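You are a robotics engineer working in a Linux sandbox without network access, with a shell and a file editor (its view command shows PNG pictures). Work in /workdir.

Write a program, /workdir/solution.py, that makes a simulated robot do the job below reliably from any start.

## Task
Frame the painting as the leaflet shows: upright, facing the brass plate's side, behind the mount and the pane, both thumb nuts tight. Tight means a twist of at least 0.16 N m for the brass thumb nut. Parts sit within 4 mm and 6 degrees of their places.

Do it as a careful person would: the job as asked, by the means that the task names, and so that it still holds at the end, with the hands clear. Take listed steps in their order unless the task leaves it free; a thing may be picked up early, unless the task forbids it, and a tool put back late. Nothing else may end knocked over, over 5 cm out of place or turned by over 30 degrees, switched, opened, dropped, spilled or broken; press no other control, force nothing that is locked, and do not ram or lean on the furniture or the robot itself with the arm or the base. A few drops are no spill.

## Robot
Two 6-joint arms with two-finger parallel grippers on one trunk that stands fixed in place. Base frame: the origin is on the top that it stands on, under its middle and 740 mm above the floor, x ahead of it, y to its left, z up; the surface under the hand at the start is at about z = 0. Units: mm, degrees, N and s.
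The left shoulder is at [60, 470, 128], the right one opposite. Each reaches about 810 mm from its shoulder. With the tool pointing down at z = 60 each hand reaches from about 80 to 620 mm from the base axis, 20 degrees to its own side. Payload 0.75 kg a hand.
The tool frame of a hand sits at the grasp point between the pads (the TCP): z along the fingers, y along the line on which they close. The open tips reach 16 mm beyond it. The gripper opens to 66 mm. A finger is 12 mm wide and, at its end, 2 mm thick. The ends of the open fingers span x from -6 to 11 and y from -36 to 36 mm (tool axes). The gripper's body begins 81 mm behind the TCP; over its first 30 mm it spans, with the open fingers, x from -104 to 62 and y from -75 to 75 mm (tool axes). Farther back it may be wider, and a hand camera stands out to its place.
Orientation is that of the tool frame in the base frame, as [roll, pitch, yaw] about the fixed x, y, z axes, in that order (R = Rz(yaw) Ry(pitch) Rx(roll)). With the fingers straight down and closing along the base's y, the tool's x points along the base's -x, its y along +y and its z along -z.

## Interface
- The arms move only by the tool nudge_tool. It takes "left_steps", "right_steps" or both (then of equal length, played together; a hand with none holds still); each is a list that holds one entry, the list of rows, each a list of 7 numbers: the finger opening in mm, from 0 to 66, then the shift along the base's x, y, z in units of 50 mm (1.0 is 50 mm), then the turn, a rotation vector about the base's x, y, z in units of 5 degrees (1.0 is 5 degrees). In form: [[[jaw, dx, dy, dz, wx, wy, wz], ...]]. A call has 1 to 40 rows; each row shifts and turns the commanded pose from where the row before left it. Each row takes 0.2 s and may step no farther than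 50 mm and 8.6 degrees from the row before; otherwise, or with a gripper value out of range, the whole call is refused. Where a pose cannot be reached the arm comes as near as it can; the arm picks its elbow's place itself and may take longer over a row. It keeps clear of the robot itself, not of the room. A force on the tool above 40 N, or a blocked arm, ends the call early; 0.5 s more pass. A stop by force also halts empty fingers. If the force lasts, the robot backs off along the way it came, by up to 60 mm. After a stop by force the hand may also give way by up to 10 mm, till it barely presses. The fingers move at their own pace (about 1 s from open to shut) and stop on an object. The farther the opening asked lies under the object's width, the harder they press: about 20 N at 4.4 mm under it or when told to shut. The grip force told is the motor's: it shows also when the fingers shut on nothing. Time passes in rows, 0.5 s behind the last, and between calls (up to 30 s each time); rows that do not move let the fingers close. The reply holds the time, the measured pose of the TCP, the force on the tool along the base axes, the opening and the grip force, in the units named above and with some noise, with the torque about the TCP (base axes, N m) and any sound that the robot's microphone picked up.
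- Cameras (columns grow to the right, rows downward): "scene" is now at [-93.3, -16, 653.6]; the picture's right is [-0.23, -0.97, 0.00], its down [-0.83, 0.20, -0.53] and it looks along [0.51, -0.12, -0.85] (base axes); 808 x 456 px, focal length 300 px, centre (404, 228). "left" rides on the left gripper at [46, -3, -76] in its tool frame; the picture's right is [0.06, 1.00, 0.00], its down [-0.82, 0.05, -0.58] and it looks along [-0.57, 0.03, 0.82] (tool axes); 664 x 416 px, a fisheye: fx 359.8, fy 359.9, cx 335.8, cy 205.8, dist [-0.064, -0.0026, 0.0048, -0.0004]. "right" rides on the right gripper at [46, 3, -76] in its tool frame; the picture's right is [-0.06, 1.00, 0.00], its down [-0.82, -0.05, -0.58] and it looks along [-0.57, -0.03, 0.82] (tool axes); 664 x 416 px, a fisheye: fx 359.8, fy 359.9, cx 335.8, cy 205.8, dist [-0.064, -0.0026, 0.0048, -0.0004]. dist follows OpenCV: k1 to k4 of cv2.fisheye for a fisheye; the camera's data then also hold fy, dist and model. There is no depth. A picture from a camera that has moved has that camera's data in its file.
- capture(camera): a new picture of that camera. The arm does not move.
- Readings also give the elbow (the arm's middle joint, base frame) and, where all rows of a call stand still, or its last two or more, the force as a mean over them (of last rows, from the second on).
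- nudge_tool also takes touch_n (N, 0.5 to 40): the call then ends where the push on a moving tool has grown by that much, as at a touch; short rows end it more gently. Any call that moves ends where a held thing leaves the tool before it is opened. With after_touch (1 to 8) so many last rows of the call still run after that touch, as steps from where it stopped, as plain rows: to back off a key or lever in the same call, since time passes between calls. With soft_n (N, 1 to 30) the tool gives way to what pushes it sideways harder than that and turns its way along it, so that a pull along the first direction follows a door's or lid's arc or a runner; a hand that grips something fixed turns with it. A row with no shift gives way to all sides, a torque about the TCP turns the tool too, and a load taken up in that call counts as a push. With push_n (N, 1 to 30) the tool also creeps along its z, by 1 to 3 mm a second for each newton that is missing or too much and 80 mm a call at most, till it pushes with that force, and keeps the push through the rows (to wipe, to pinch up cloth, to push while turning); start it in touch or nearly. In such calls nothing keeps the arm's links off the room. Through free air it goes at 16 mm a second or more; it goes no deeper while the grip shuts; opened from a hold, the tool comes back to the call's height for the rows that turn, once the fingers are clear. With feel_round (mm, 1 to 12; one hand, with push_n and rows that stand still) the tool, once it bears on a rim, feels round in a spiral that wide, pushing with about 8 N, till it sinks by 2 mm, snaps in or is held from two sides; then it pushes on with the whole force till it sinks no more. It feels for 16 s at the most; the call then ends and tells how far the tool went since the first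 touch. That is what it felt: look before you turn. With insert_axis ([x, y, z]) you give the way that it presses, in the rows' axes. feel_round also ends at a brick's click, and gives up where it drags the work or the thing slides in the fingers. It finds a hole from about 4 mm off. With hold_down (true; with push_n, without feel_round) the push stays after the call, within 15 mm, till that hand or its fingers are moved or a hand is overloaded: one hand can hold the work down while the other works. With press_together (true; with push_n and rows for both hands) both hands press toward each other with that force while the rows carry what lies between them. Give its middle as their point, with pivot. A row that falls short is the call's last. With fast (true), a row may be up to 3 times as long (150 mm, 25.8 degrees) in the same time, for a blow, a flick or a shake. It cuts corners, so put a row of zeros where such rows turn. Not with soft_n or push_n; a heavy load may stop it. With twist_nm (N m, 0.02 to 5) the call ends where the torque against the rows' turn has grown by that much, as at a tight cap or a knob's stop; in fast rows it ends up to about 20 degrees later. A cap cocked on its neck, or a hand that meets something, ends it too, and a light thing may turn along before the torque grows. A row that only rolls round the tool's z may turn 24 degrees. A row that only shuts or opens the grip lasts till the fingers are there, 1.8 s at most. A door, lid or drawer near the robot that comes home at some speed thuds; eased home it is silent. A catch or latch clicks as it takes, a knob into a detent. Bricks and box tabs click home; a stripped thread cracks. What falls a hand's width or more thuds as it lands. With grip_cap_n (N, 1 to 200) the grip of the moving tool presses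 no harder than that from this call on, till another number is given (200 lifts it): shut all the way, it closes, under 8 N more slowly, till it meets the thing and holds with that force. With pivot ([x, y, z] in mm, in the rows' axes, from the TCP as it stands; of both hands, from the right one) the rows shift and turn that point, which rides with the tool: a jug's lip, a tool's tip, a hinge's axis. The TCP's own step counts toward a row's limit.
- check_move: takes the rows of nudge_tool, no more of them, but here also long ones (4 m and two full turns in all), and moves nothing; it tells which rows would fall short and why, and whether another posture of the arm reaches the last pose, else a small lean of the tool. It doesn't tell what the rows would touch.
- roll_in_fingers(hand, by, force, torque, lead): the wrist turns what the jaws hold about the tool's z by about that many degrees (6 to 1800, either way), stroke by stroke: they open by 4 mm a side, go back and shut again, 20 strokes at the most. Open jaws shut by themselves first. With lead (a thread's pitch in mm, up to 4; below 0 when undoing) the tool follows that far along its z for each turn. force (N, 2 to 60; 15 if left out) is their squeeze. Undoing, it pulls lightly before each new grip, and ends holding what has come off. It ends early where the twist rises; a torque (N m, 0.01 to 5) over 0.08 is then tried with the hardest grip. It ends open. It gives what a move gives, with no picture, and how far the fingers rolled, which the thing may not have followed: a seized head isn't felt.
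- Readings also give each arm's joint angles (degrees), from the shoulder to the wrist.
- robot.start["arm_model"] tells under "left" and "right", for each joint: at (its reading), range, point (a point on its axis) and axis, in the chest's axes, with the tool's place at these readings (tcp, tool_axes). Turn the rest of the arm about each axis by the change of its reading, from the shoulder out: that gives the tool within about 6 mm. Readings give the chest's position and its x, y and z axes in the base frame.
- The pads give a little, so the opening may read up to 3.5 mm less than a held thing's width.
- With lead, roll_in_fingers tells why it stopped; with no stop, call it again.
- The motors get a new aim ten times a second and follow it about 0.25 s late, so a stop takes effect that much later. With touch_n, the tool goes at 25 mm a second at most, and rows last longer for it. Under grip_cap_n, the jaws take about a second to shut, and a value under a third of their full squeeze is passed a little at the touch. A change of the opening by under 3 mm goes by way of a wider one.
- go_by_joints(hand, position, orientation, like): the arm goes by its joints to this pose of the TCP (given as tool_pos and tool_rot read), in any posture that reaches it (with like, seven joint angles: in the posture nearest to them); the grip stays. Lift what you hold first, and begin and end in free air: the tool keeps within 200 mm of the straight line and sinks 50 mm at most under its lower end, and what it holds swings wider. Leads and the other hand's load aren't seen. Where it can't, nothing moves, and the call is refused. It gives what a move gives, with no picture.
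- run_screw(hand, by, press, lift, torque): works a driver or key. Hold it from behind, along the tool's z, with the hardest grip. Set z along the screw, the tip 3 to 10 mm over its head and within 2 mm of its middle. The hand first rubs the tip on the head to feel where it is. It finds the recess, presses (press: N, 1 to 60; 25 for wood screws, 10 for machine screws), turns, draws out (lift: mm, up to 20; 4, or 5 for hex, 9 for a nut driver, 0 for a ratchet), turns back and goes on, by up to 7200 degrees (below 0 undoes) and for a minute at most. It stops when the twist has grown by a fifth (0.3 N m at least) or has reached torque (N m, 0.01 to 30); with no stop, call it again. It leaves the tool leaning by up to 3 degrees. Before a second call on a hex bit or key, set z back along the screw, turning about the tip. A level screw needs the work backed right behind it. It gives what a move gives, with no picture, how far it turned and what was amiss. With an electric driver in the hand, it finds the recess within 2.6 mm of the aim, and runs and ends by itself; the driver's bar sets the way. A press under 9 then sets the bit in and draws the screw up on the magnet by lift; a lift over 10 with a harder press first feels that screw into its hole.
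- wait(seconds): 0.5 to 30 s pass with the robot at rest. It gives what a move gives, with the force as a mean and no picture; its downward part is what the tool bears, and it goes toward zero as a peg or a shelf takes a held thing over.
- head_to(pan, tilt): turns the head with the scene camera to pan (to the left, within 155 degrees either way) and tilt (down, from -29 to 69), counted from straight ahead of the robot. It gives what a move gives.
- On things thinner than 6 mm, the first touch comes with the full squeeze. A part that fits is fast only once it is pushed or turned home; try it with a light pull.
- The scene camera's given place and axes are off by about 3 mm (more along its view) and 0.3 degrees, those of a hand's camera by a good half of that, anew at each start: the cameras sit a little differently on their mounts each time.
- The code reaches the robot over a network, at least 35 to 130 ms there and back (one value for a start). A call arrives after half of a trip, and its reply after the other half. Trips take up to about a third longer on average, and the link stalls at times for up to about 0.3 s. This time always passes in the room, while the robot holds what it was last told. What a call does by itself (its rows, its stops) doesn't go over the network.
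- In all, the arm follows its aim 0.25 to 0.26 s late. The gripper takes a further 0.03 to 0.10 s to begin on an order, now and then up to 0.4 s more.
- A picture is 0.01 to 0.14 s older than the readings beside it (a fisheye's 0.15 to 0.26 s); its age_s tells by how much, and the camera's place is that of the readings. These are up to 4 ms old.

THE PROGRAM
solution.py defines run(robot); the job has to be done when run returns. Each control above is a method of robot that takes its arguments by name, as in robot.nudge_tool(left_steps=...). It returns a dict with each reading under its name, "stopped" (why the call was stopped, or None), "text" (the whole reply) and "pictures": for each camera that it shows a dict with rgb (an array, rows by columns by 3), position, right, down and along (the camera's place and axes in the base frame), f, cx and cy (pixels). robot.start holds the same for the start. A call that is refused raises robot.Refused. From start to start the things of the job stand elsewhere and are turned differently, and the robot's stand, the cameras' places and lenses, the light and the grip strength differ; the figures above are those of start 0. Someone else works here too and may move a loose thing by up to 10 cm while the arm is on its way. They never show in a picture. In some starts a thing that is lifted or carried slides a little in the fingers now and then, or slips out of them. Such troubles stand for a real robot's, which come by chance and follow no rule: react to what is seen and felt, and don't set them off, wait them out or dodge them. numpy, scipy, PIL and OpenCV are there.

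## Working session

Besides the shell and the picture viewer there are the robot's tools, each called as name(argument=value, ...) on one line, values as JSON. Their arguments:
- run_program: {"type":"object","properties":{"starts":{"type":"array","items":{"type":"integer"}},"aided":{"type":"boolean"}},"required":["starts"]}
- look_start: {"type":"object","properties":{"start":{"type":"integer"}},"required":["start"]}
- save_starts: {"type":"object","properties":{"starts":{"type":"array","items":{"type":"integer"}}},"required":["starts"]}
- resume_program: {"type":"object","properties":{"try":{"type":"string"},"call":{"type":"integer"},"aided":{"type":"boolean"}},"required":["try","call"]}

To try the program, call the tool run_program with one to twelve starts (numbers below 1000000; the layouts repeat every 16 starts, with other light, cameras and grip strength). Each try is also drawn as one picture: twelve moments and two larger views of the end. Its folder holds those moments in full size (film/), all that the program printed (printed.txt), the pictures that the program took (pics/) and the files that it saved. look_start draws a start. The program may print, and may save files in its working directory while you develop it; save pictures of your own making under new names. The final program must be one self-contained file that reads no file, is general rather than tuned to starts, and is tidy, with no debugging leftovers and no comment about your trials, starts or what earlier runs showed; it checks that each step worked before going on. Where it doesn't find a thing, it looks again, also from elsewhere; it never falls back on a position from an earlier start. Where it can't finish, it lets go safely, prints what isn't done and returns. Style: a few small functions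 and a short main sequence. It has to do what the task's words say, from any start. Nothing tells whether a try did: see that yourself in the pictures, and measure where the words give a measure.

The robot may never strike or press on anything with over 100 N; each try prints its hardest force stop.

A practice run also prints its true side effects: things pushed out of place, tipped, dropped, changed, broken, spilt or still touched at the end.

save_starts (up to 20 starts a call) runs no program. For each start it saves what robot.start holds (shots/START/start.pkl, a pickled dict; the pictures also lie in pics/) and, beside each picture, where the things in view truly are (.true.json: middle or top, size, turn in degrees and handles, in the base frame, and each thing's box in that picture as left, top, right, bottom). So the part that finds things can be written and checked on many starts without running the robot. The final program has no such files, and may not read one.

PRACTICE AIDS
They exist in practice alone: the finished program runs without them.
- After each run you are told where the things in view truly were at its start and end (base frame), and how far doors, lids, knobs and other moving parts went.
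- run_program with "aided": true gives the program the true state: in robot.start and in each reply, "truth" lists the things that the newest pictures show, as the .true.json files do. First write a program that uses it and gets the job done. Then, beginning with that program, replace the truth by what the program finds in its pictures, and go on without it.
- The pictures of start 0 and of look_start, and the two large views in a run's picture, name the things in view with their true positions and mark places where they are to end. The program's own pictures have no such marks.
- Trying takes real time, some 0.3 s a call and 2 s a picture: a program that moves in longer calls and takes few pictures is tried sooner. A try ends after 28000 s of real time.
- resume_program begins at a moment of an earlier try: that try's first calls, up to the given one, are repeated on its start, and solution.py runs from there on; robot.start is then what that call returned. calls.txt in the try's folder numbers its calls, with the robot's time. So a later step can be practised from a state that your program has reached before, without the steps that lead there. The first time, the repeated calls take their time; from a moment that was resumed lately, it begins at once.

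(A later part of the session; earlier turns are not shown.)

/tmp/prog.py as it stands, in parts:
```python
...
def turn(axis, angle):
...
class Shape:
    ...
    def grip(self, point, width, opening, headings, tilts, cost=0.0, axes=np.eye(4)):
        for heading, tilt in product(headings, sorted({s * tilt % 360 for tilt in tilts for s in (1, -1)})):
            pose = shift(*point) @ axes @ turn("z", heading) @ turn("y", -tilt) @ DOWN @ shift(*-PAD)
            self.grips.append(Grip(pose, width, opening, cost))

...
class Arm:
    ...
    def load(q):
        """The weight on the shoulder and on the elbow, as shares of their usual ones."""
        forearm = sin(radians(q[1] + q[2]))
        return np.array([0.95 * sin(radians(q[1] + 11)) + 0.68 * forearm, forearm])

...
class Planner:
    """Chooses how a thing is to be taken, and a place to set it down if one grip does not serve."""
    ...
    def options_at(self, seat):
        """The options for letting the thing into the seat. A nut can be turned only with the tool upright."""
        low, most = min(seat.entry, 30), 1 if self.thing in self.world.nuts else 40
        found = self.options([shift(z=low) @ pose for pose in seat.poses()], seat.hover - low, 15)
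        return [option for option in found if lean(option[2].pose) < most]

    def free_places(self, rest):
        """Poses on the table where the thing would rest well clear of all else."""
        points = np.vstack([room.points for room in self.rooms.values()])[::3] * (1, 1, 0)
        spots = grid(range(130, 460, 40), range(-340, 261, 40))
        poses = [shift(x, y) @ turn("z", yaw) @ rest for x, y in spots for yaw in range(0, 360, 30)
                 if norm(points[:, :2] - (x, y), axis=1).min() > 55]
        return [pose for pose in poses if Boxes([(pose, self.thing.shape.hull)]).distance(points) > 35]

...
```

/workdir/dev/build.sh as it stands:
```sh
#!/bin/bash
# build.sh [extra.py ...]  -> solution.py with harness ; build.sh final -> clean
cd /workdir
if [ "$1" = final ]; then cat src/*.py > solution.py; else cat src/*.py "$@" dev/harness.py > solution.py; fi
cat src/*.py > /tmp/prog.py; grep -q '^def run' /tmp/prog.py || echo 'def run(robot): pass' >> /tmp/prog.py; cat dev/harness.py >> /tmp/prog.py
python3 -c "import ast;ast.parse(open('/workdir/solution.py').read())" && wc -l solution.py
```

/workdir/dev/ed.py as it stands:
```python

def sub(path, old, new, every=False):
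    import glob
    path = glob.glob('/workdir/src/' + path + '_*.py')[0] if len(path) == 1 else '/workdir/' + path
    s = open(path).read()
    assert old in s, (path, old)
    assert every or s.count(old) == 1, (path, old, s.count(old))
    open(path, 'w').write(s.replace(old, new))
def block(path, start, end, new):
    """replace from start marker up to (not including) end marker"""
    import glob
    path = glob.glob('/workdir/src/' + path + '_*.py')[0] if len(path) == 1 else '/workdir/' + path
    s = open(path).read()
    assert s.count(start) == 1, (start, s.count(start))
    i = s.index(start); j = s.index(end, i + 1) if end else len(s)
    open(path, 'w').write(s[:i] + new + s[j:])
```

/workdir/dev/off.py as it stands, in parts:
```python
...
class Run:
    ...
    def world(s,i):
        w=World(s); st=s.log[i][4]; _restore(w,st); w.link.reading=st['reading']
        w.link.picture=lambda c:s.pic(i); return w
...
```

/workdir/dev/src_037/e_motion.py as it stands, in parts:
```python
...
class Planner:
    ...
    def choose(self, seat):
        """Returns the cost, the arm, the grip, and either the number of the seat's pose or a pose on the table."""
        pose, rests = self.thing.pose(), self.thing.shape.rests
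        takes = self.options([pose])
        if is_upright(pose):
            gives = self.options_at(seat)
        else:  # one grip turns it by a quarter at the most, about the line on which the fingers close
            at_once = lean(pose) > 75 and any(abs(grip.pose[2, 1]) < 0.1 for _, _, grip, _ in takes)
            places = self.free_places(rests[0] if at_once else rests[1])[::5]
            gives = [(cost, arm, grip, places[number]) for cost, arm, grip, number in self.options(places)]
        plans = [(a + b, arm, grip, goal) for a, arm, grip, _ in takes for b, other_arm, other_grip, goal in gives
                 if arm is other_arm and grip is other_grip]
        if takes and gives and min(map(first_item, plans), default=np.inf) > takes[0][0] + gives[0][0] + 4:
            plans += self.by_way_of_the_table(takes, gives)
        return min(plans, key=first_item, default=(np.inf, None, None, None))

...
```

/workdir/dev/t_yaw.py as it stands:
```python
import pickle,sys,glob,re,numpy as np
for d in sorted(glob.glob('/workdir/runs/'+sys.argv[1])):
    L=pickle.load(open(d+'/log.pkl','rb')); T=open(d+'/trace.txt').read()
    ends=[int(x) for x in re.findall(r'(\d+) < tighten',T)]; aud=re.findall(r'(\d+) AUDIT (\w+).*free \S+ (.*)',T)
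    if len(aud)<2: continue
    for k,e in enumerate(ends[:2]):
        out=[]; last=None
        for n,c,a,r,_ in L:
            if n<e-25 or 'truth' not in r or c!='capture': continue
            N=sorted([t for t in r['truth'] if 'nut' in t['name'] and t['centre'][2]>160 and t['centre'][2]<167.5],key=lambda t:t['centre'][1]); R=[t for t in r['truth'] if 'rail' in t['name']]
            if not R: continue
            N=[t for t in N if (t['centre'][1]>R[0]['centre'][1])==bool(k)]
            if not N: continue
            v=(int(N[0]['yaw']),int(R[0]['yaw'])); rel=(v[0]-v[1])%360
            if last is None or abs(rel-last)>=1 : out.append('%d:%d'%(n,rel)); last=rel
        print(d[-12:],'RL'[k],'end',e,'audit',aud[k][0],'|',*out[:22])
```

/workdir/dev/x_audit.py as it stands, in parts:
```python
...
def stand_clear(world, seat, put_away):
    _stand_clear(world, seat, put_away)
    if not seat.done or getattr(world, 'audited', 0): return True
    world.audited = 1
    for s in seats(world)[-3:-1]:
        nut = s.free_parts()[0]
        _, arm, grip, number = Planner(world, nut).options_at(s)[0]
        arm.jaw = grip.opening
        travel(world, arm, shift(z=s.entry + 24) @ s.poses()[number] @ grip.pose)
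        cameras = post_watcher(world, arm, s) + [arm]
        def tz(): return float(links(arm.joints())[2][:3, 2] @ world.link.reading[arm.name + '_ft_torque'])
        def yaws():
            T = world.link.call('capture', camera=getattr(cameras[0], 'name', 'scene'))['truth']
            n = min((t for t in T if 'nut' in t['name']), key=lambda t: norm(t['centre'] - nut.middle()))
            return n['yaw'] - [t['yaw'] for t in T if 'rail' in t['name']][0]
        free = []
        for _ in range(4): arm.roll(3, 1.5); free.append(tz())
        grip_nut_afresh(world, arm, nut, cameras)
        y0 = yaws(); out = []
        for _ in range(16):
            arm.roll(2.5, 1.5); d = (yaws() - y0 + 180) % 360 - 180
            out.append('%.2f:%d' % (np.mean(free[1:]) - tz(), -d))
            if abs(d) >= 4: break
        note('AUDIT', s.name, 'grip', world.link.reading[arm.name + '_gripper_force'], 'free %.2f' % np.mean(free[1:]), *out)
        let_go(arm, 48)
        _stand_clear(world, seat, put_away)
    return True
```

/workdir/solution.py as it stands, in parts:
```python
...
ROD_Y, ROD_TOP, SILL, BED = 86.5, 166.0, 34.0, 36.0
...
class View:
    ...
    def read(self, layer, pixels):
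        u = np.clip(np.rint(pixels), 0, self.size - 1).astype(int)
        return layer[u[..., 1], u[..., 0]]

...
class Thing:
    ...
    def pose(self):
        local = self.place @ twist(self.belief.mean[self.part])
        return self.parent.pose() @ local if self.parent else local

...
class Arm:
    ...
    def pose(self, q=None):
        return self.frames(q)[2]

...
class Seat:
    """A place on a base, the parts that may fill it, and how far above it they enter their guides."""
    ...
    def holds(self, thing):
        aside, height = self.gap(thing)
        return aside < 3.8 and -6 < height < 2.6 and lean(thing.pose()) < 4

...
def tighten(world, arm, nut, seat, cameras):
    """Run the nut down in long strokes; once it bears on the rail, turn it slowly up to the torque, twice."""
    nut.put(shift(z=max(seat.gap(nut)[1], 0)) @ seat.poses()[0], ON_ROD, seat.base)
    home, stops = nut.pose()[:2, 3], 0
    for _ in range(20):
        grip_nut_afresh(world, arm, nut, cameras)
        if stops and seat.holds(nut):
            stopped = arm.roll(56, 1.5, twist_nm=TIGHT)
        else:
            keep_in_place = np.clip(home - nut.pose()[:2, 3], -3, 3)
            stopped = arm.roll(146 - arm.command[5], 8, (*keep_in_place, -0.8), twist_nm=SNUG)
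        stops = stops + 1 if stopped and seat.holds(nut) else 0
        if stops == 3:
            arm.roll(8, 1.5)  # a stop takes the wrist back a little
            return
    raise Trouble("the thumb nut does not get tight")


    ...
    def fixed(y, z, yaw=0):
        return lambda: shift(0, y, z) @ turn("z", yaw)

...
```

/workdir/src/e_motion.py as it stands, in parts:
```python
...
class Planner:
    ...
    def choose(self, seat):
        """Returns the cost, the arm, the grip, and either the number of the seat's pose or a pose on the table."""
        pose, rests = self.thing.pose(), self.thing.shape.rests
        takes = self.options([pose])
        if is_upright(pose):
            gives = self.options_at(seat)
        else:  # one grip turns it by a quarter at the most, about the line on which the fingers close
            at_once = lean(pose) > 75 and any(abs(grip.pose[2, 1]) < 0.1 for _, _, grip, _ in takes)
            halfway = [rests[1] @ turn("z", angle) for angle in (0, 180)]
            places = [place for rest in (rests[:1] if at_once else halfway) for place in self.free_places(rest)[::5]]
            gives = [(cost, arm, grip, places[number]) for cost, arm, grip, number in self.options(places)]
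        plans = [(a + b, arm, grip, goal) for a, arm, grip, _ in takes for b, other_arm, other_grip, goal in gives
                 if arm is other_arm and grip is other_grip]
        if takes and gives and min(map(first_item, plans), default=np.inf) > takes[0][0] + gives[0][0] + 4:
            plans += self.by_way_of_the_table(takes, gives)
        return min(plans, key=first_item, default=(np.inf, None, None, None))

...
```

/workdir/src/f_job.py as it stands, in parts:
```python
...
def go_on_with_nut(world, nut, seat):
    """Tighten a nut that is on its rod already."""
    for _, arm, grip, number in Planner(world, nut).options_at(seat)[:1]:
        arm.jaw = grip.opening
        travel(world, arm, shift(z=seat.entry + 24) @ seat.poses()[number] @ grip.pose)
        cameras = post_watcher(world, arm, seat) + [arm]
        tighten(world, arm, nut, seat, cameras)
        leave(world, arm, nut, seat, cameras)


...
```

```bash
cd /workdir/dev && python3 - <<'E'
from ed import *
sub('f', """    for _, arm, grip, number in Planner(world, nut).options_at(seat)[:1]:
        arm.jaw = grip.opening
""", """    for _, arm, grip, number in Planner(world, nut).options_at(seat)[:1]:
        nut.grip, arm.jaw = grip, grip.opening
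""")
E
python3 tf.py 039_start332 472 | cut -c1-150 | grep -vE "holds" | head -24; grep -n "def pd\|def gl\|glide" -A5 t_plan.py t_fallr.py | cut -c1-220 | head -24; grep -n "def glide" -A10 ../src/c_robot.py; awk '$1>=805' ../runs/039_start332/trace.txt | grep -E "move . (40|8) |= True thumb" | sed -E 's/lag \[[^]]*\]//; s/thumb nut[0-9]+\[[^]]*\] mid \[[^]]*\]//; s/ +/ /g' | cut -c1-110
```

```text
  File "solution.py", line 2076, in run
    try: _run(robot)
         ~~~~^^^^^^^
  File "solution.py", line 1990, in run
    if not persist(12, seat.name, fill, world, seat): break
           ~~~~~~~^^^^^^^^^^^^^^^^^^^^^^^^^^^^^^^^^^
  File "solution.py", line 1922, in persist
    if step(*arguments):
       ~~~~^^^^^^^^^^^^
  File "solution.py", line 2022, in new
    r = old(*a, **k)
  File "solution.py", line 1867, in fill
    go_on_with_nut(world, part, seat)
    ~~~~~~~~~~~~~~^^^^^^^^^^^^^^^^^^^
  File "solution.py", line 1766, in go_on_with_nut
    leave(world, arm, nut, seat, cameras)
    ~~~~~^^^^^^^^^^^^^^^^^^^^^^^^^^^^^^^^
  File "solution.py", line 1701, in leave
    let_go(arm, 7 if thing in world.sheets else thing.grip.opening)
                                                ^^^^^^^^^^^^^^^^^^
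AttributeError: 'NoneType' object has no attribute 'opening'

 S None n9 S None n9 S None n9 S None n9 S None n9 S q0.71 n9(115,37,12 90/-13)
485 > look_at_fallen n9(115,37,12 90/-13) S q0.67 n9(122,42,21 180/166) S q0.64 n9(123,43,21 180/169)
t_fallr.py:24:    def pd(world,thing,place): out.append('>%.0f(%.0f,%.0f,%.0f)'%(lean(place@thing.grip.pose),*place[:2,3],place[2,2])); return od(world,thing,place)
t_fallr.py-25-    prog.pick=pk; prog.put_down=pd; seat.holds=lambda t:True
t_fallr.py-26-    for _ in range(7):
t_fallr.py-27-        try:
t_fallr.py-28-            if fill(w,seat): out.append('OK'); break
t_fallr.py-29-        except Trouble as e: out.append('!'+str(e)[4:24]+str([f.name for f in traceback.extract_tb(e.__traceback__)][3:]))
222:    def glide(self, pose, stride=6):
223-        """Go to the pose along a straight line."""
224-        start = self.pose()
225-        step = untwist(inverse(start) @ pose)
226-        count = 1 + int(max(norm(step[:3]) / stride, norm(step[3:]) / 5))
227-        way = [self.solve(start @ twist(step * k / count)) for k in range(count + 1)]
228-        if min(map(leeway, way)) < min(-4.5, leeway(way[0])) or abs(np.diff(way, axis=0)).max() > 20:
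229-            raise Trouble(f"the {self.name} arm does not reach")
230-        self.drive(way[1:], 3 * stride)
231-
232-    def swung(self, q, drop):
805 = True TRUE [280.0, -85.0, 166.0] -21 0 Q l.68 h.77 l.70 h.77 h.78 l.70
812 move r 8 t 1754.60 [278.8 -84.6 185.6 | 180.0 -0.6 33.8] w 43.80 Tz 0.04 
814 = True TRUE [280.0, -85.0, 166.0] -21 0 Q l.00 r.68 l.00 r.69 r.69 l.00
833 = True TRUE [280.0, -85.0, 166.0] -22 0 Q l.00 r.68 l.00 r.68 r.68 l.00
836 move r 40 t 1782.40 [278.1 -84.0 175.2 | -179.8 0.1 33.7] w 22.40 Tz 0.09 stopped in row 3 (right hand): t
843 = True TRUE [280.0, -85.0, 166.0] -22 0 Q l.00 r.69 l.00 r.69 r.69 l.00
846 move r 40 t 1794.40 [277.9 -84.2 176.3 | -179.8 -0.1 33.5] w 22.40 Tz 0.12 stopped in row 3 (right hand): 
847 move r 8 t 1796.60 [278.3 -84.1 176.2 | -179.8 -0.2 27.6] w 22.80 Tz -0.37 
```

```bash
cd /workdir/dev && python3 - <<'E'
from ed import *
sub('e', """            halfway = [rests[1] @ turn("z", angle) for angle in (0, 180)]
            places = [place for rest in (rests[:1] if at_once else halfway) for place in self.free_places(rest)[::5]]
""", """            places = self.free_places(rests[0] if at_once else rests[1])[::5]
""")
E
./build.sh; diff -r ../src src_037 | grep -c '^[<>]'
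(timeout 300 python3 t_nutplan.py 0 038_start332 516 8 > /tmp/p0.txt 2>&1; timeout 200 python3 t_nutplan.py 1 038_start334 574 10 > /tmp/p1.txt 2>&1) & (timeout 250 python3 t_fallr.py 1 8 > /tmp/r.txt 2>&1; timeout 250 python3 t_fall.py 1 8 > /tmp/s.txt 2>&1); wait; cat /tmp/p0.txt /tmp/p1.txt | sed -E 's/\([-0-9]+,[-0-9]+ (t[0-9]+)\)/\1/g; s/^.*rest//' | tr '\n' ';'; echo; for f in r s; do echo "$f: lines $(wc -l < /tmp/$f.txt) OK $(grep -c OK /tmp/$f.txt) troubles $(grep -c '!' /tmp/$f.txt)"; done; grep -E "> pick|> put_down|TROUBLE" ../runs/039_start332/trace.txt | sed -E 's/grip\[.*//; s/thumb nut9//' | cut -c1-120
```

```text
2032 solution.py
13
 3 l>t180 l>t90 l>t0 seat; 3 l>t90 l>t0 seat; 3 l>t180 l>t90 l>t0 seat; 3 l>t90 l>t0 seat; 1 r>t90 r>t0 r>t0 seat; 3 l>t180 l>t90 l>t0 seat; 2 l>t90 l>t0 seat; 3 r>t180 r>t90 r>t90 r>t0 r>t0 seat; 3 l>t90 l>t0 seat; 3 l>t180 l>t90 l>t90 l>t0 seat; 3 r>t180 r>t90 r>t0 r>t0 seat; 3 l>t180 l>t90 l>t90 l>t0 seat; 1 r>t90 r>t0 r>t0 seat; 3 l>t180 l>t90 l>t90 l>t0 seat; 2 l>t90 l>t0 seat; 3 l>t180 l>t90 l>t0 seat; 1 l>t90 l>t0 seat; 3 l>t180 l>t90 l>t90 l>t0 seat;
r: lines 8 OK 8 troubles 0
s: lines 8 OK 8 troubles 0
490 > pick  left [122.9 43.0 20.8 | 180.0 -0.0 169.2] 
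499 > put_down  [121.8 42.4 57.1 | -179.7 -0.1 167.5] [370.0 180.0 21.0 | 180.0 0.0 60.0]
516 > pick  left [371.1 181.8 20.8 | -180.0 0.0 56.7] 
531 > put_down  [370.6 181.1 56.2 | 179.1 1.0 55.5] [450.0 230.5 11.8 | 90.0 -90.0 0.0]
550 > pick  left [453.1 204.7 20.9 | 180.0 0.0 -84.1] 
560 > put_down  [454.8 203.1 56.7 | 179.9 0.9 -96.4] [415.2 269.1 11.8 | 120.0 90.0 0.0]
577 > pick  left [418.1 269.5 11.9 | 12.0 90.0 -107.8] 
587 > put_down  [419.9 268.1 47.6 | -57.7 89.9 -177.3] [459.1 265.2 11.8 | 150.0 90.0 0.0]
604 > pick  left [462.8 264.8 11.9 | -28.9 90.0 -177.5] 
618 TROUBLE the thumb nut is not seen in the fingers
621 > put_down  [463.2 260.2 81.1 | 50.6 89.3 -99.6] [450.0 100.0 0.0 | 0.0 0.0 -90.0]
638 > pick  left [450.4 105.5 -0.0 | -0.0 -0.0 -95.0] 
```

```bash
cd /workdir && sed -i 's/persist(12, seat.name/persist(16, seat.name/' src/f_job.py && dev/build.sh dev/x_audit.py && rm -rf dev/src_040 && cp -r src dev/src_040 && diff -r src dev/src_037
```

```text
2062 solution.py
diff -r src/e_motion.py dev/src_037/e_motion.py
146,147c146,148
<     yaw = yaw_of(thing.shape.resting(thing.pose())[0])
<     distances = (175, 220, 270) if thing in world.nuts else (260, 300, 350)
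---
>     yaw, distances = yaw_of(thing.shape.resting(thing.pose())[0]), (260, 300, 350)
>     if thing in world.nuts:
>         yaw, distances = arm.bearing(thing.middle()), (175, 220, 270)
diff -r src/f_job.py dev/src_037/f_job.py
289c289
<         nut.grip, arm.jaw = grip, grip.opening
---
>         arm.jaw = grip.opening
412c412
<     """The leaflet's steps, in its order. The first nut is gone over again, as the second may have eased it."""
---
>     """The leaflet's steps, in its order."""
423,424c423,424
<             + [Seat(name, world.nuts, plinth, fixed(s * ROD_Y, roof), ROD_TOP - roof, range(0, 360, 60))
<                for name, s in (("right thumb nut", -1), ("left thumb nut", 1), ("right thumb nut's last turn", -1))])
---
>             + [Seat(f"{name} thumb nut", world.nuts, plinth, fixed(s * ROD_Y, roof), ROD_TOP - roof, range(0, 360, 60))
>                for name, s in ends])
464c464
<             if not persist(16, seat.name, fill, world, seat):
---
>             if not persist(12, seat.name, fill, world, seat):
```

run_program(starts=[240,241,326,328,334], aided=true)

```text
start 240: the program ran to its end; ended at 1527 s after 796 calls; force stops 0; side effects: none; picture: runs/040_start240/film.png
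truly, at the start (base frame, mm): grooved frame side middle [234.0, -77.0, 52.0], turned 4.0 degrees; grooved frame side middle [134.0, -86.0, 52.0], turned 125.0 degrees; wheat field painting middle [362.0, 295.0, 65.0], turned -112.0 degrees; cream window mount middle [464.0, 254.0, 65.0], turned -112.0 degrees; clear pane middle [413.0, 274.0, 65.0], turned -112.0 degrees; frame top rail middle [257.0, -374.0, 11.0], turned -5.0 degrees; brass thumb nut middle [165.0, -209.0, 11.0], turned -72.0 degrees; brass thumb nut middle [366.0, -454.0, 11.0], turned 168.0 degrees; slotted block middle [413.0, 274.0, 15.0], turned -112.0 degrees; slate plinth middle [330.0, 50.0, 83.0], turned -90.0 degrees; leaflet middle [597.0, -237.0, 133.0], turned -98.0 degrees
truly, at the end (base frame, mm): grooved frame side middle [330.0, 132.0, 88.0], turned 90.0 degrees; grooved frame side middle [327.0, -32.0, 88.0], turned -93.0 degrees; wheat field painting middle [338.0, 50.0, 87.0], turned -91.0 degrees; cream window mount middle [328.0, 50.0, 87.0], turned -91.0 degrees; clear pane middle [319.0, 50.0, 87.0], turned -91.0 degrees; frame top rail middle [328.0, 49.0, 145.0], turned -91.0 degrees; brass thumb nut middle [330.0, 136.0, 166.0], turned -95.0 degrees; brass thumb nut middle [327.0, -36.0, 166.0], turned 12.0 degrees; slotted block middle [413.0, 274.0, 15.0], turned -112.0 degrees
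The painting is framed.
calls 796 cpu 170 troubles 0

start 241: the program ran to its end; ended at 1583 s after 842 calls; force stops 0; side effects: none; picture: runs/040_start241/film.png
truly, at the start (base frame, mm): grooved frame side middle [160.0, -70.0, 52.0], turned 175.0 degrees; grooved frame side middle [278.0, -171.0, 52.0], turned 43.0 degrees; wheat field painting middle [266.0, 307.0, 65.0], turned -67.0 degrees; cream window mount middle [367.0, 350.0, 65.0], turned -67.0 degrees; clear pane middle [317.0, 329.0, 65.0], turned -67.0 degrees; frame top rail middle [179.0, 80.0, 11.0], turned -105.0 degrees; brass thumb nut middle [275.0, -288.0, 11.0], turned -116.0 degrees; brass thumb nut middle [360.0, -423.0, 11.0], turned -131.0 degrees; slotted block middle [317.0, 329.0, 15.0], turned -67.0 degrees; slate plinth middle [330.0, 100.0, 83.0], turned -90.0 degrees; leaflet middle [546.0, -280.0, 133.0], turned -106.0 degrees
truly, at the end (base frame, mm): grooved frame side middle [327.0, 182.0, 88.0], turned 90.0 degrees; grooved frame side middle [323.0, 17.0, 88.0], turned -93.0 degrees; wheat field painting middle [335.0, 99.0, 87.0], turned -92.0 degrees; cream window mount middle [326.0, 100.0, 87.0], turned -92.0 degrees; clear pane middle [316.0, 101.0, 87.0], turned -92.0 degrees; frame top rail middle [325.0, 100.0, 145.0], turned -92.0 degrees; brass thumb nut middle [327.0, 186.0, 166.0], turned -142.0 degrees; brass thumb nut middle [323.0, 14.0, 166.0], turned 84.0 degrees; slotted block middle [317.0, 329.0, 15.0], turned -67.0 degrees; leaflet middle [546.0, -280.0, 133.0], turned -106.0 degrees
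The painting is framed.
calls 842 cpu 189 troubles 0

start 326: the program ran to its end; ended at 1518 s after 776 calls; force stops 0; side effects: none; picture: runs/040_start326/film.png
truly, at the start (base frame, mm): grooved frame side middle [167.0, 50.0, 52.0], turned -55.0 degrees; grooved frame side middle [142.0, -76.0, 52.0], turned 122.0 degrees; wheat field painting middle [340.0, 364.0, 65.0], turned -93.0 degrees; cream window mount middle [450.0, 357.0, 65.0], turned -93.0 degrees; clear pane middle [395.0, 361.0, 65.0], turned -93.0 degrees; frame top rail middle [369.0, -136.0, 11.0], turned 80.0 degrees; brass thumb nut middle [325.0, -276.0, 11.0], turned 31.0 degrees; brass thumb nut middle [215.0, -340.0, 11.0], turned -113.0 degrees; slate plinth middle [280.0, 100.0, 83.0], turned -90.0 degrees; slotted block middle [395.0, 361.0, 15.0], turned -93.0 degrees; leaflet middle [566.0, -252.0, 133.0], turned -89.0 degrees
truly, at the end (base frame, mm): grooved frame side middle [277.0, 14.0, 88.0], turned -91.0 degrees; grooved frame side middle [279.0, 179.0, 88.0], turned 90.0 degrees; wheat field painting middle [287.0, 96.0, 87.0], turned -91.0 degrees; cream window mount middle [278.0, 96.0, 87.0], turned -91.0 degrees; clear pane middle [269.0, 96.0, 87.0], turned -91.0 degrees; frame top rail middle [278.0, 96.0, 145.0], turned 89.0 degrees; brass thumb nut middle [277.0, 10.0, 166.0], turned 134.0 degrees; brass thumb nut middle [279.0, 182.0, 166.0], turned -58.0 degrees; slotted block middle [395.0, 361.0, 15.0], turned -93.0 degrees; leaflet middle [566.0, -252.0, 133.0], turned -89.0 degrees
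The painting is framed.
calls 776 cpu 165 troubles 0

start 328: the program ran to its end; ended at 1536 s after 813 calls; force stops 0; side effects: none; picture: runs/040_start328/film.png
truly, at the start (base frame, mm): grooved frame side middle [95.0, -146.0, 52.0], turned -94.0 degrees; grooved frame side middle [226.0, -182.0, 52.0], turned -17.0 degrees; wheat field painting middle [216.0, 282.0, 65.0], turned -125.0 degrees; cream window mount middle [306.0, 218.0, 65.0], turned -125.0 degrees; clear pane middle [261.0, 250.0, 65.0], turned -125.0 degrees; frame top rail middle [326.0, -267.0, 11.0], turned 80.0 degrees; brass thumb nut middle [151.0, -272.0, 11.0], turned -101.0 degrees; brass thumb nut middle [215.0, -471.0, 11.0], turned 107.0 degrees; slate plinth middle [280.0, 0.0, 83.0], turned -90.0 degrees; slotted block middle [261.0, 250.0, 15.0], turned -125.0 degrees; leaflet middle [518.0, -255.0, 133.0], turned -84.0 degrees
truly, at the end (base frame, mm): grooved frame side middle [281.0, -83.0, 88.0], turned -92.0 degrees; grooved frame side middle [284.0, 84.0, 88.0], turned 91.0 degrees; wheat field painting middle [292.0, 1.0, 87.0], turned -91.0 degrees; cream window mount middle [282.0, 0.0, 87.0], turned -91.0 degrees; clear pane middle [273.0, 1.0, 87.0], turned -91.0 degrees; frame top rail middle [282.0, 0.0, 145.0], turned 89.0 degrees; brass thumb nut middle [281.0, -85.0, 166.0], turned -8.0 degrees; brass thumb nut middle [284.0, 87.0, 166.0], turned 18.0 degrees; slotted block middle [261.0, 250.0, 15.0], turned -125.0 degrees; leaflet middle [518.0, -255.0, 133.0], turned -84.0 degrees
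The painting is framed.
calls 813 cpu 161 troubles 0

start 334: the program ran to its end; ended at 1482 s after 731 calls; force stops 0; side effects: none; picture: runs/040_start334/film.png
truly, at the start (base frame, mm): grooved frame side middle [173.0, -84.0, 52.0], turned -5.0 degrees; grooved frame side middle [179.0, -235.0, 52.0], turned 56.0 degrees; wheat field painting middle [164.0, 305.0, 65.0], turned -98.0 degrees; cream window mount middle [273.0, 289.0, 65.0], turned -98.0 degrees; clear pane middle [219.0, 297.0, 65.0], turned -98.0 degrees; frame top rail middle [299.0, -253.0, 11.0], turned 71.0 degrees; brass thumb nut middle [147.0, -367.0, 11.0], turned -129.0 degrees; brass thumb nut middle [356.0, -405.0, 11.0], turned -93.0 degrees; slate plinth middle [280.0, 0.0, 83.0], turned -90.0 degrees; slotted block middle [219.0, 297.0, 15.0], turned -98.0 degrees; leaflet middle [498.0, -391.0, 133.0], turned -91.0 degrees
truly, at the end (base frame, mm): grooved frame side middle [281.0, 84.0, 88.0], turned 90.0 degrees; grooved frame side middle [280.0, -82.0, 88.0], turned -91.0 degrees; wheat field painting middle [290.0, 2.0, 87.0], turned -90.0 degrees; cream window mount middle [281.0, 2.0, 87.0], turned -90.0 degrees; clear pane middle [270.0, 1.0, 87.0], turned -90.0 degrees; frame top rail middle [280.0, 0.0, 145.0], turned 90.0 degrees; brass thumb nut middle [281.0, 87.0, 166.0], turned 100.0 degrees; brass thumb nut middle [279.0, -85.0, 166.0], turned -117.0 degrees; leaflet middle [498.0, -391.0, 133.0], turned -91.0 degrees; slotted block middle [219.0, 297.0, 15.0], turned -98.0 degrees
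The painting is framed.
calls 731 cpu 167 troubles 0
```

```bash
cd /workdir && dev/build.sh final && awk 'length>120' solution.py | wc -l && diff -r src dev/src_040 && python3 - <<'E'
import re,glob
for d in sorted(glob.glob('runs/040_*')):
    T=open(d+'/trace.txt').read()
    for side,g,seq in re.findall(r'AUDIT (\w+) thumb nut grip (\S+) free \S+ (.*)',T):
        P=[(float(a),int(b)) for a,b in (x.split(':') for x in seq.split())]
        print(d[-3:],side,'grip',g,'max twist with <=1deg: %.2f'%max([a for a,b in P if b<=1],default=0),'<=2deg: %.2f'%max([a for a,b in P if b<=2],default=0),'end',P[-1],len(P))
    print('   sounds',len(re.findall('crack|thud',T)))
E
```

```text
1941 solution.py
0
240 right grip 21.40 max twist with <=1deg: 0.24 <=2deg: 0.25 end (0.16, 2) 16
240 left grip 21.10 max twist with <=1deg: 0.21 <=2deg: 0.21 end (0.13, 2) 16
   sounds 0
241 right grip 19.60 max twist with <=1deg: 0.29 <=2deg: 0.29 end (0.32, 3) 16
241 left grip 20.40 max twist with <=1deg: 0.23 <=2deg: 0.23 end (0.31, 5) 15
   sounds 0
326 right grip 21.90 max twist with <=1deg: 0.24 <=2deg: 0.24 end (0.22, 3) 16
326 left grip 22.00 max twist with <=1deg: 0.27 <=2deg: 0.28 end (0.19, 4) 12
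   sounds 0
328 right grip 21.20 max twist with <=1deg: 0.21 <=2deg: 0.22 end (0.15, 4) 14
328 left grip 21.00 max twist with <=1deg: 0.27 <=2deg: 0.27 end (0.18, 2) 16
   sounds 0
334 right grip 32.80 max twist with <=1deg: 0.25 <=2deg: 0.25 end (0.41, 5) 13
334 left grip 33.60 max twist with <=1deg: 0.00 <=2deg: 0.09 end (0.12, 5) 2
   sounds 0
```

```bash
cd /workdir; cd dev; python3 t_yaw.py '040_*' | cut -c1-170; f=../runs/040_start334/trace.txt; n=$(grep "< tighten" $f | sed -n 2p | cut -d' ' -f1); awk -v n=$n '$1>=n-36 && $1<=n+4' $f | grep -E "move . (40|8) |= True thumb" | sed -E 's/lag \[[^]]*\]//; s/thumb nut[0-9]+\[[^]]*\] mid \[[^]]*\]//; s/ +/ /g; s/ Q .*//' | cut -c1-100; echo; awk -v n=$n '$1>=n-1 && $1<=n+2 || $1>=722 && $1<=731' $f | grep -E "move" | sed -E 's/ +/ /g' | cut -c1-140; grep AUDIT $f | tail -1; python3 - <<'E'
import pickle
L=pickle.load(open('/workdir/runs/040_start334/log.pkl','rb'))
e=[e for e in L if e[1]=='capture'][-1]; print([t for t in e[3]['truth'] if 'nut' in t['name']][0])
E
```

```text
040_start240 R end 457 audit 737 | 438:113 452:111 460:106 549:107 674:106 682:105 717:104 725:103
040_start240 L end 629 audit 792 | 608:9 624:0 632:358 731:359 735:358 776:357 782:356
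040_start241 R end 486 audit 789 | 465:188 480:182 701:179 761:178 765:177 785:176
040_start241 L end 666 audit 838 | 642:326 654:317 669:314 769:315 771:314 773:315 775:314 779:315 812:314 818:313 830:312 838:310
040_start326 R end 450 audit 728 | 434:59 444:53 453:51 652:50 663:49 677:48 706:47 712:46 716:45
040_start326 L end 615 audit 772 | 597:232 610:223 618:217 704:218 706:217 754:216 756:215 762:214 772:213
040_start328 R end 454 audit 750 | 432:278 442:273 457:270 545:271 555:270 572:271 601:270 612:271 627:270 676:269 687:268 702:267 726:266 732:265 738:264 750:263
040_start328 L end 642 audit 809 | 627:307 637:296 645:291 791:290 797:289
040_start334 R end 413 audit 700 | 397:168 408:164 416:162 515:163 634:167 644:164 655:158 676:157 682:156 696:155 700:153
040_start334 L end 597 audit 727 | 581:33 591:23 600:15 725:13 727:10
566 = True TRUE [280.0, 87.0, 167.0] -147 0
582 = True TRUE [280.0, 87.0, 167.0] 123 0
585 move l 40 t 1196.20 [275.3 87.0 176.7 | -179.9 0.1 -101.9] w 22.60 Tz 0.09 stopped in row 9 (lef
592 = True TRUE [280.0, 87.0, 167.0] 113 0
596 move l 40 t 1211.20 [275.4 87.1 176.6 | -179.9 0.0 -100.0] w 22.60 Tz 0.12 stopped in row 8 (lef
597 move l 8 t 1213.40 [275.4 86.9 176.6 | -179.9 -0.0 -106.0] w 22.60 Tz -0.29 
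599 move l 8 t 1217.40 [274.6 86.8 216.0 | -179.9 0.2 -107.2] w 48.50 Tz -0.01 
601 = True TRUE [281.0, 87.0, 166.0] 105 0

596 move l 40 t 1211.20 [275.4 87.1 176.6 | -179.9 0.0 -100.0] lag [ 0.13 1.23 0.28 -0.01 -0.08 -47.45] w 22.60 Tz 0.12 stopped in row 8 (le
597 move l 8 t 1213.40 [275.4 86.9 176.6 | -179.9 -0.0 -106.0] lag [ 0.01 1.28 0.49 -0.05 -0.04 -1.99] w 22.60 Tz -0.29 
598 move l 3 t 1215.20 [275.2 86.9 176.6 | -179.9 -0.0 -106.9] lag [-0. 1.26 0.52 -0.08 -0.06 -1.09] w 48.50 Tz -0.02 
599 move l 8 t 1217.40 [274.6 86.8 216.0 | -179.9 0.2 -107.2] lag [-0.06 0.34 1.26 0.13 -0.38 -0.83] w 48.50 Tz -0.01 
722 move l 3 t 1461.50 [275.5 86.1 177.9 | -179.8 -0.2 -91.8] lag [-0.14 0.09 0.74 0.14 0.18 -0.04] w 22.90 Tz -0.00 
724 move l 4 t 1463.00 [275.5 86.0 177.8 | -179.9 -0.2 -93.8] lag [-0.11 0.08 0.77 0.07 0.14 -0.5 ] w 22.90 Tz -0.13 
726 move l 4 t 1464.50 [275.5 86.0 177.8 | -179.8 -0.2 -96.4] lag [-0.14 0.1 0.74 0.12 0.16 -0.43] w 22.90 Tz -0.16 
728 move l 3 t 1466.30 [276.0 85.6 177.4 | -179.7 -0.3 -96.5] lag [-0.11 0.11 0.8 0.14 -0.06 -0.31] w 48.10 Tz -0.04 
729 move l 9 t 1468.70 [276.0 86.5 218.4 | -179.7 -0.4 -96.8] lag [ 0.19 0.06 1.35 0.06 -0.48 0.09] w 48.10 Tz -0.01 
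730 move l 28 t 1475.00 [260.5 488.4 302.7 | 179.9 0.1 -174.8] lag [ 0.1 0.99 0.02 0.14 -0.31 -0.06] w 48.10 Tz -0.02 
731 move r 32 t 1482.10 [259.7 -487.6 301.6 | 179.9 -0.1 174.6] lag [-0.01 0.94 0.26 0. -0.3 0.39] w 65.90 Tz 0.03 
727 AUDIT left thumb nut grip 33.60 free -0.04 0.09:2 0.12:5
{'name': 'brass thumb nut', 'centre': [281.0, 87.0, 166.0], 'size': [24.0, 24.0, 21.0], 'yaw': 100.0, 'tilt': 0, 'foot_top_z': [156.0, 177.0]}
```

```bash
cd /workdir/dev && python3 - <<'E'
from ed import *
sub('f', '''The first nut is gone over again, as the second may have eased it."""''', '''Both nuts are gone over again, as the frame may settle under them."""''')
sub('f', """            + [Seat(name, world.nuts, plinth, fixed(s * ROD_Y, roof), ROD_TOP - roof, range(0, 360, 60))
               for name, s in (("right thumb nut", -1), ("left thumb nut", 1), ("right thumb nut's last turn", -1))])""",
"""            + [Seat(f"{name} {step}", world.nuts, plinth, fixed(s * ROD_Y, roof), ROD_TOP - roof, range(0, 360, 60))
               for step in ("thumb nut", "thumb nut's last turn") for name, s in ends])""")
sub('f', "home, stops = nut.pose()[:2, 3], 0", "home, stops = nut.pose()[:2, 3], int(seat.holds(nut))")
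E
sed -i 's/for s in seats(world)\[-3:-1\]:/for s in seats(world)[-2:]:/; s/if abs(d) >= 4: break/if abs(d) >= 4 or np.mean(free[1:]) - tz() > 0.205: break/' x_audit.py
cd ..; dev/build.sh final && awk 'length>120' solution.py | wc -l; rm -rf dev/src_041; cp -r src dev/src_041; cd dev; timeout 100 python3 t_dry.py 3 2>&1 | tail -3 | cut -c1-300; cd ..; cat src/*.py | cmp - solution.py
```

```text
1941 solution.py
0
3 [211, 2406] [1, 1, 1, 1, 1, 1, 1, 1, 1, 1, 1] 30s
```

```bash
cd /workdir && cat dev/src_041/*.py | cmp - solution.py; wc -l solution.py; ls runs | tail -5; python3 -c "import ast;ast.parse(open('solution.py').read());print('ok')"
```

```text
1941 solution.py
040_start240
040_start241
040_start326
040_start328
040_start334
ok
```

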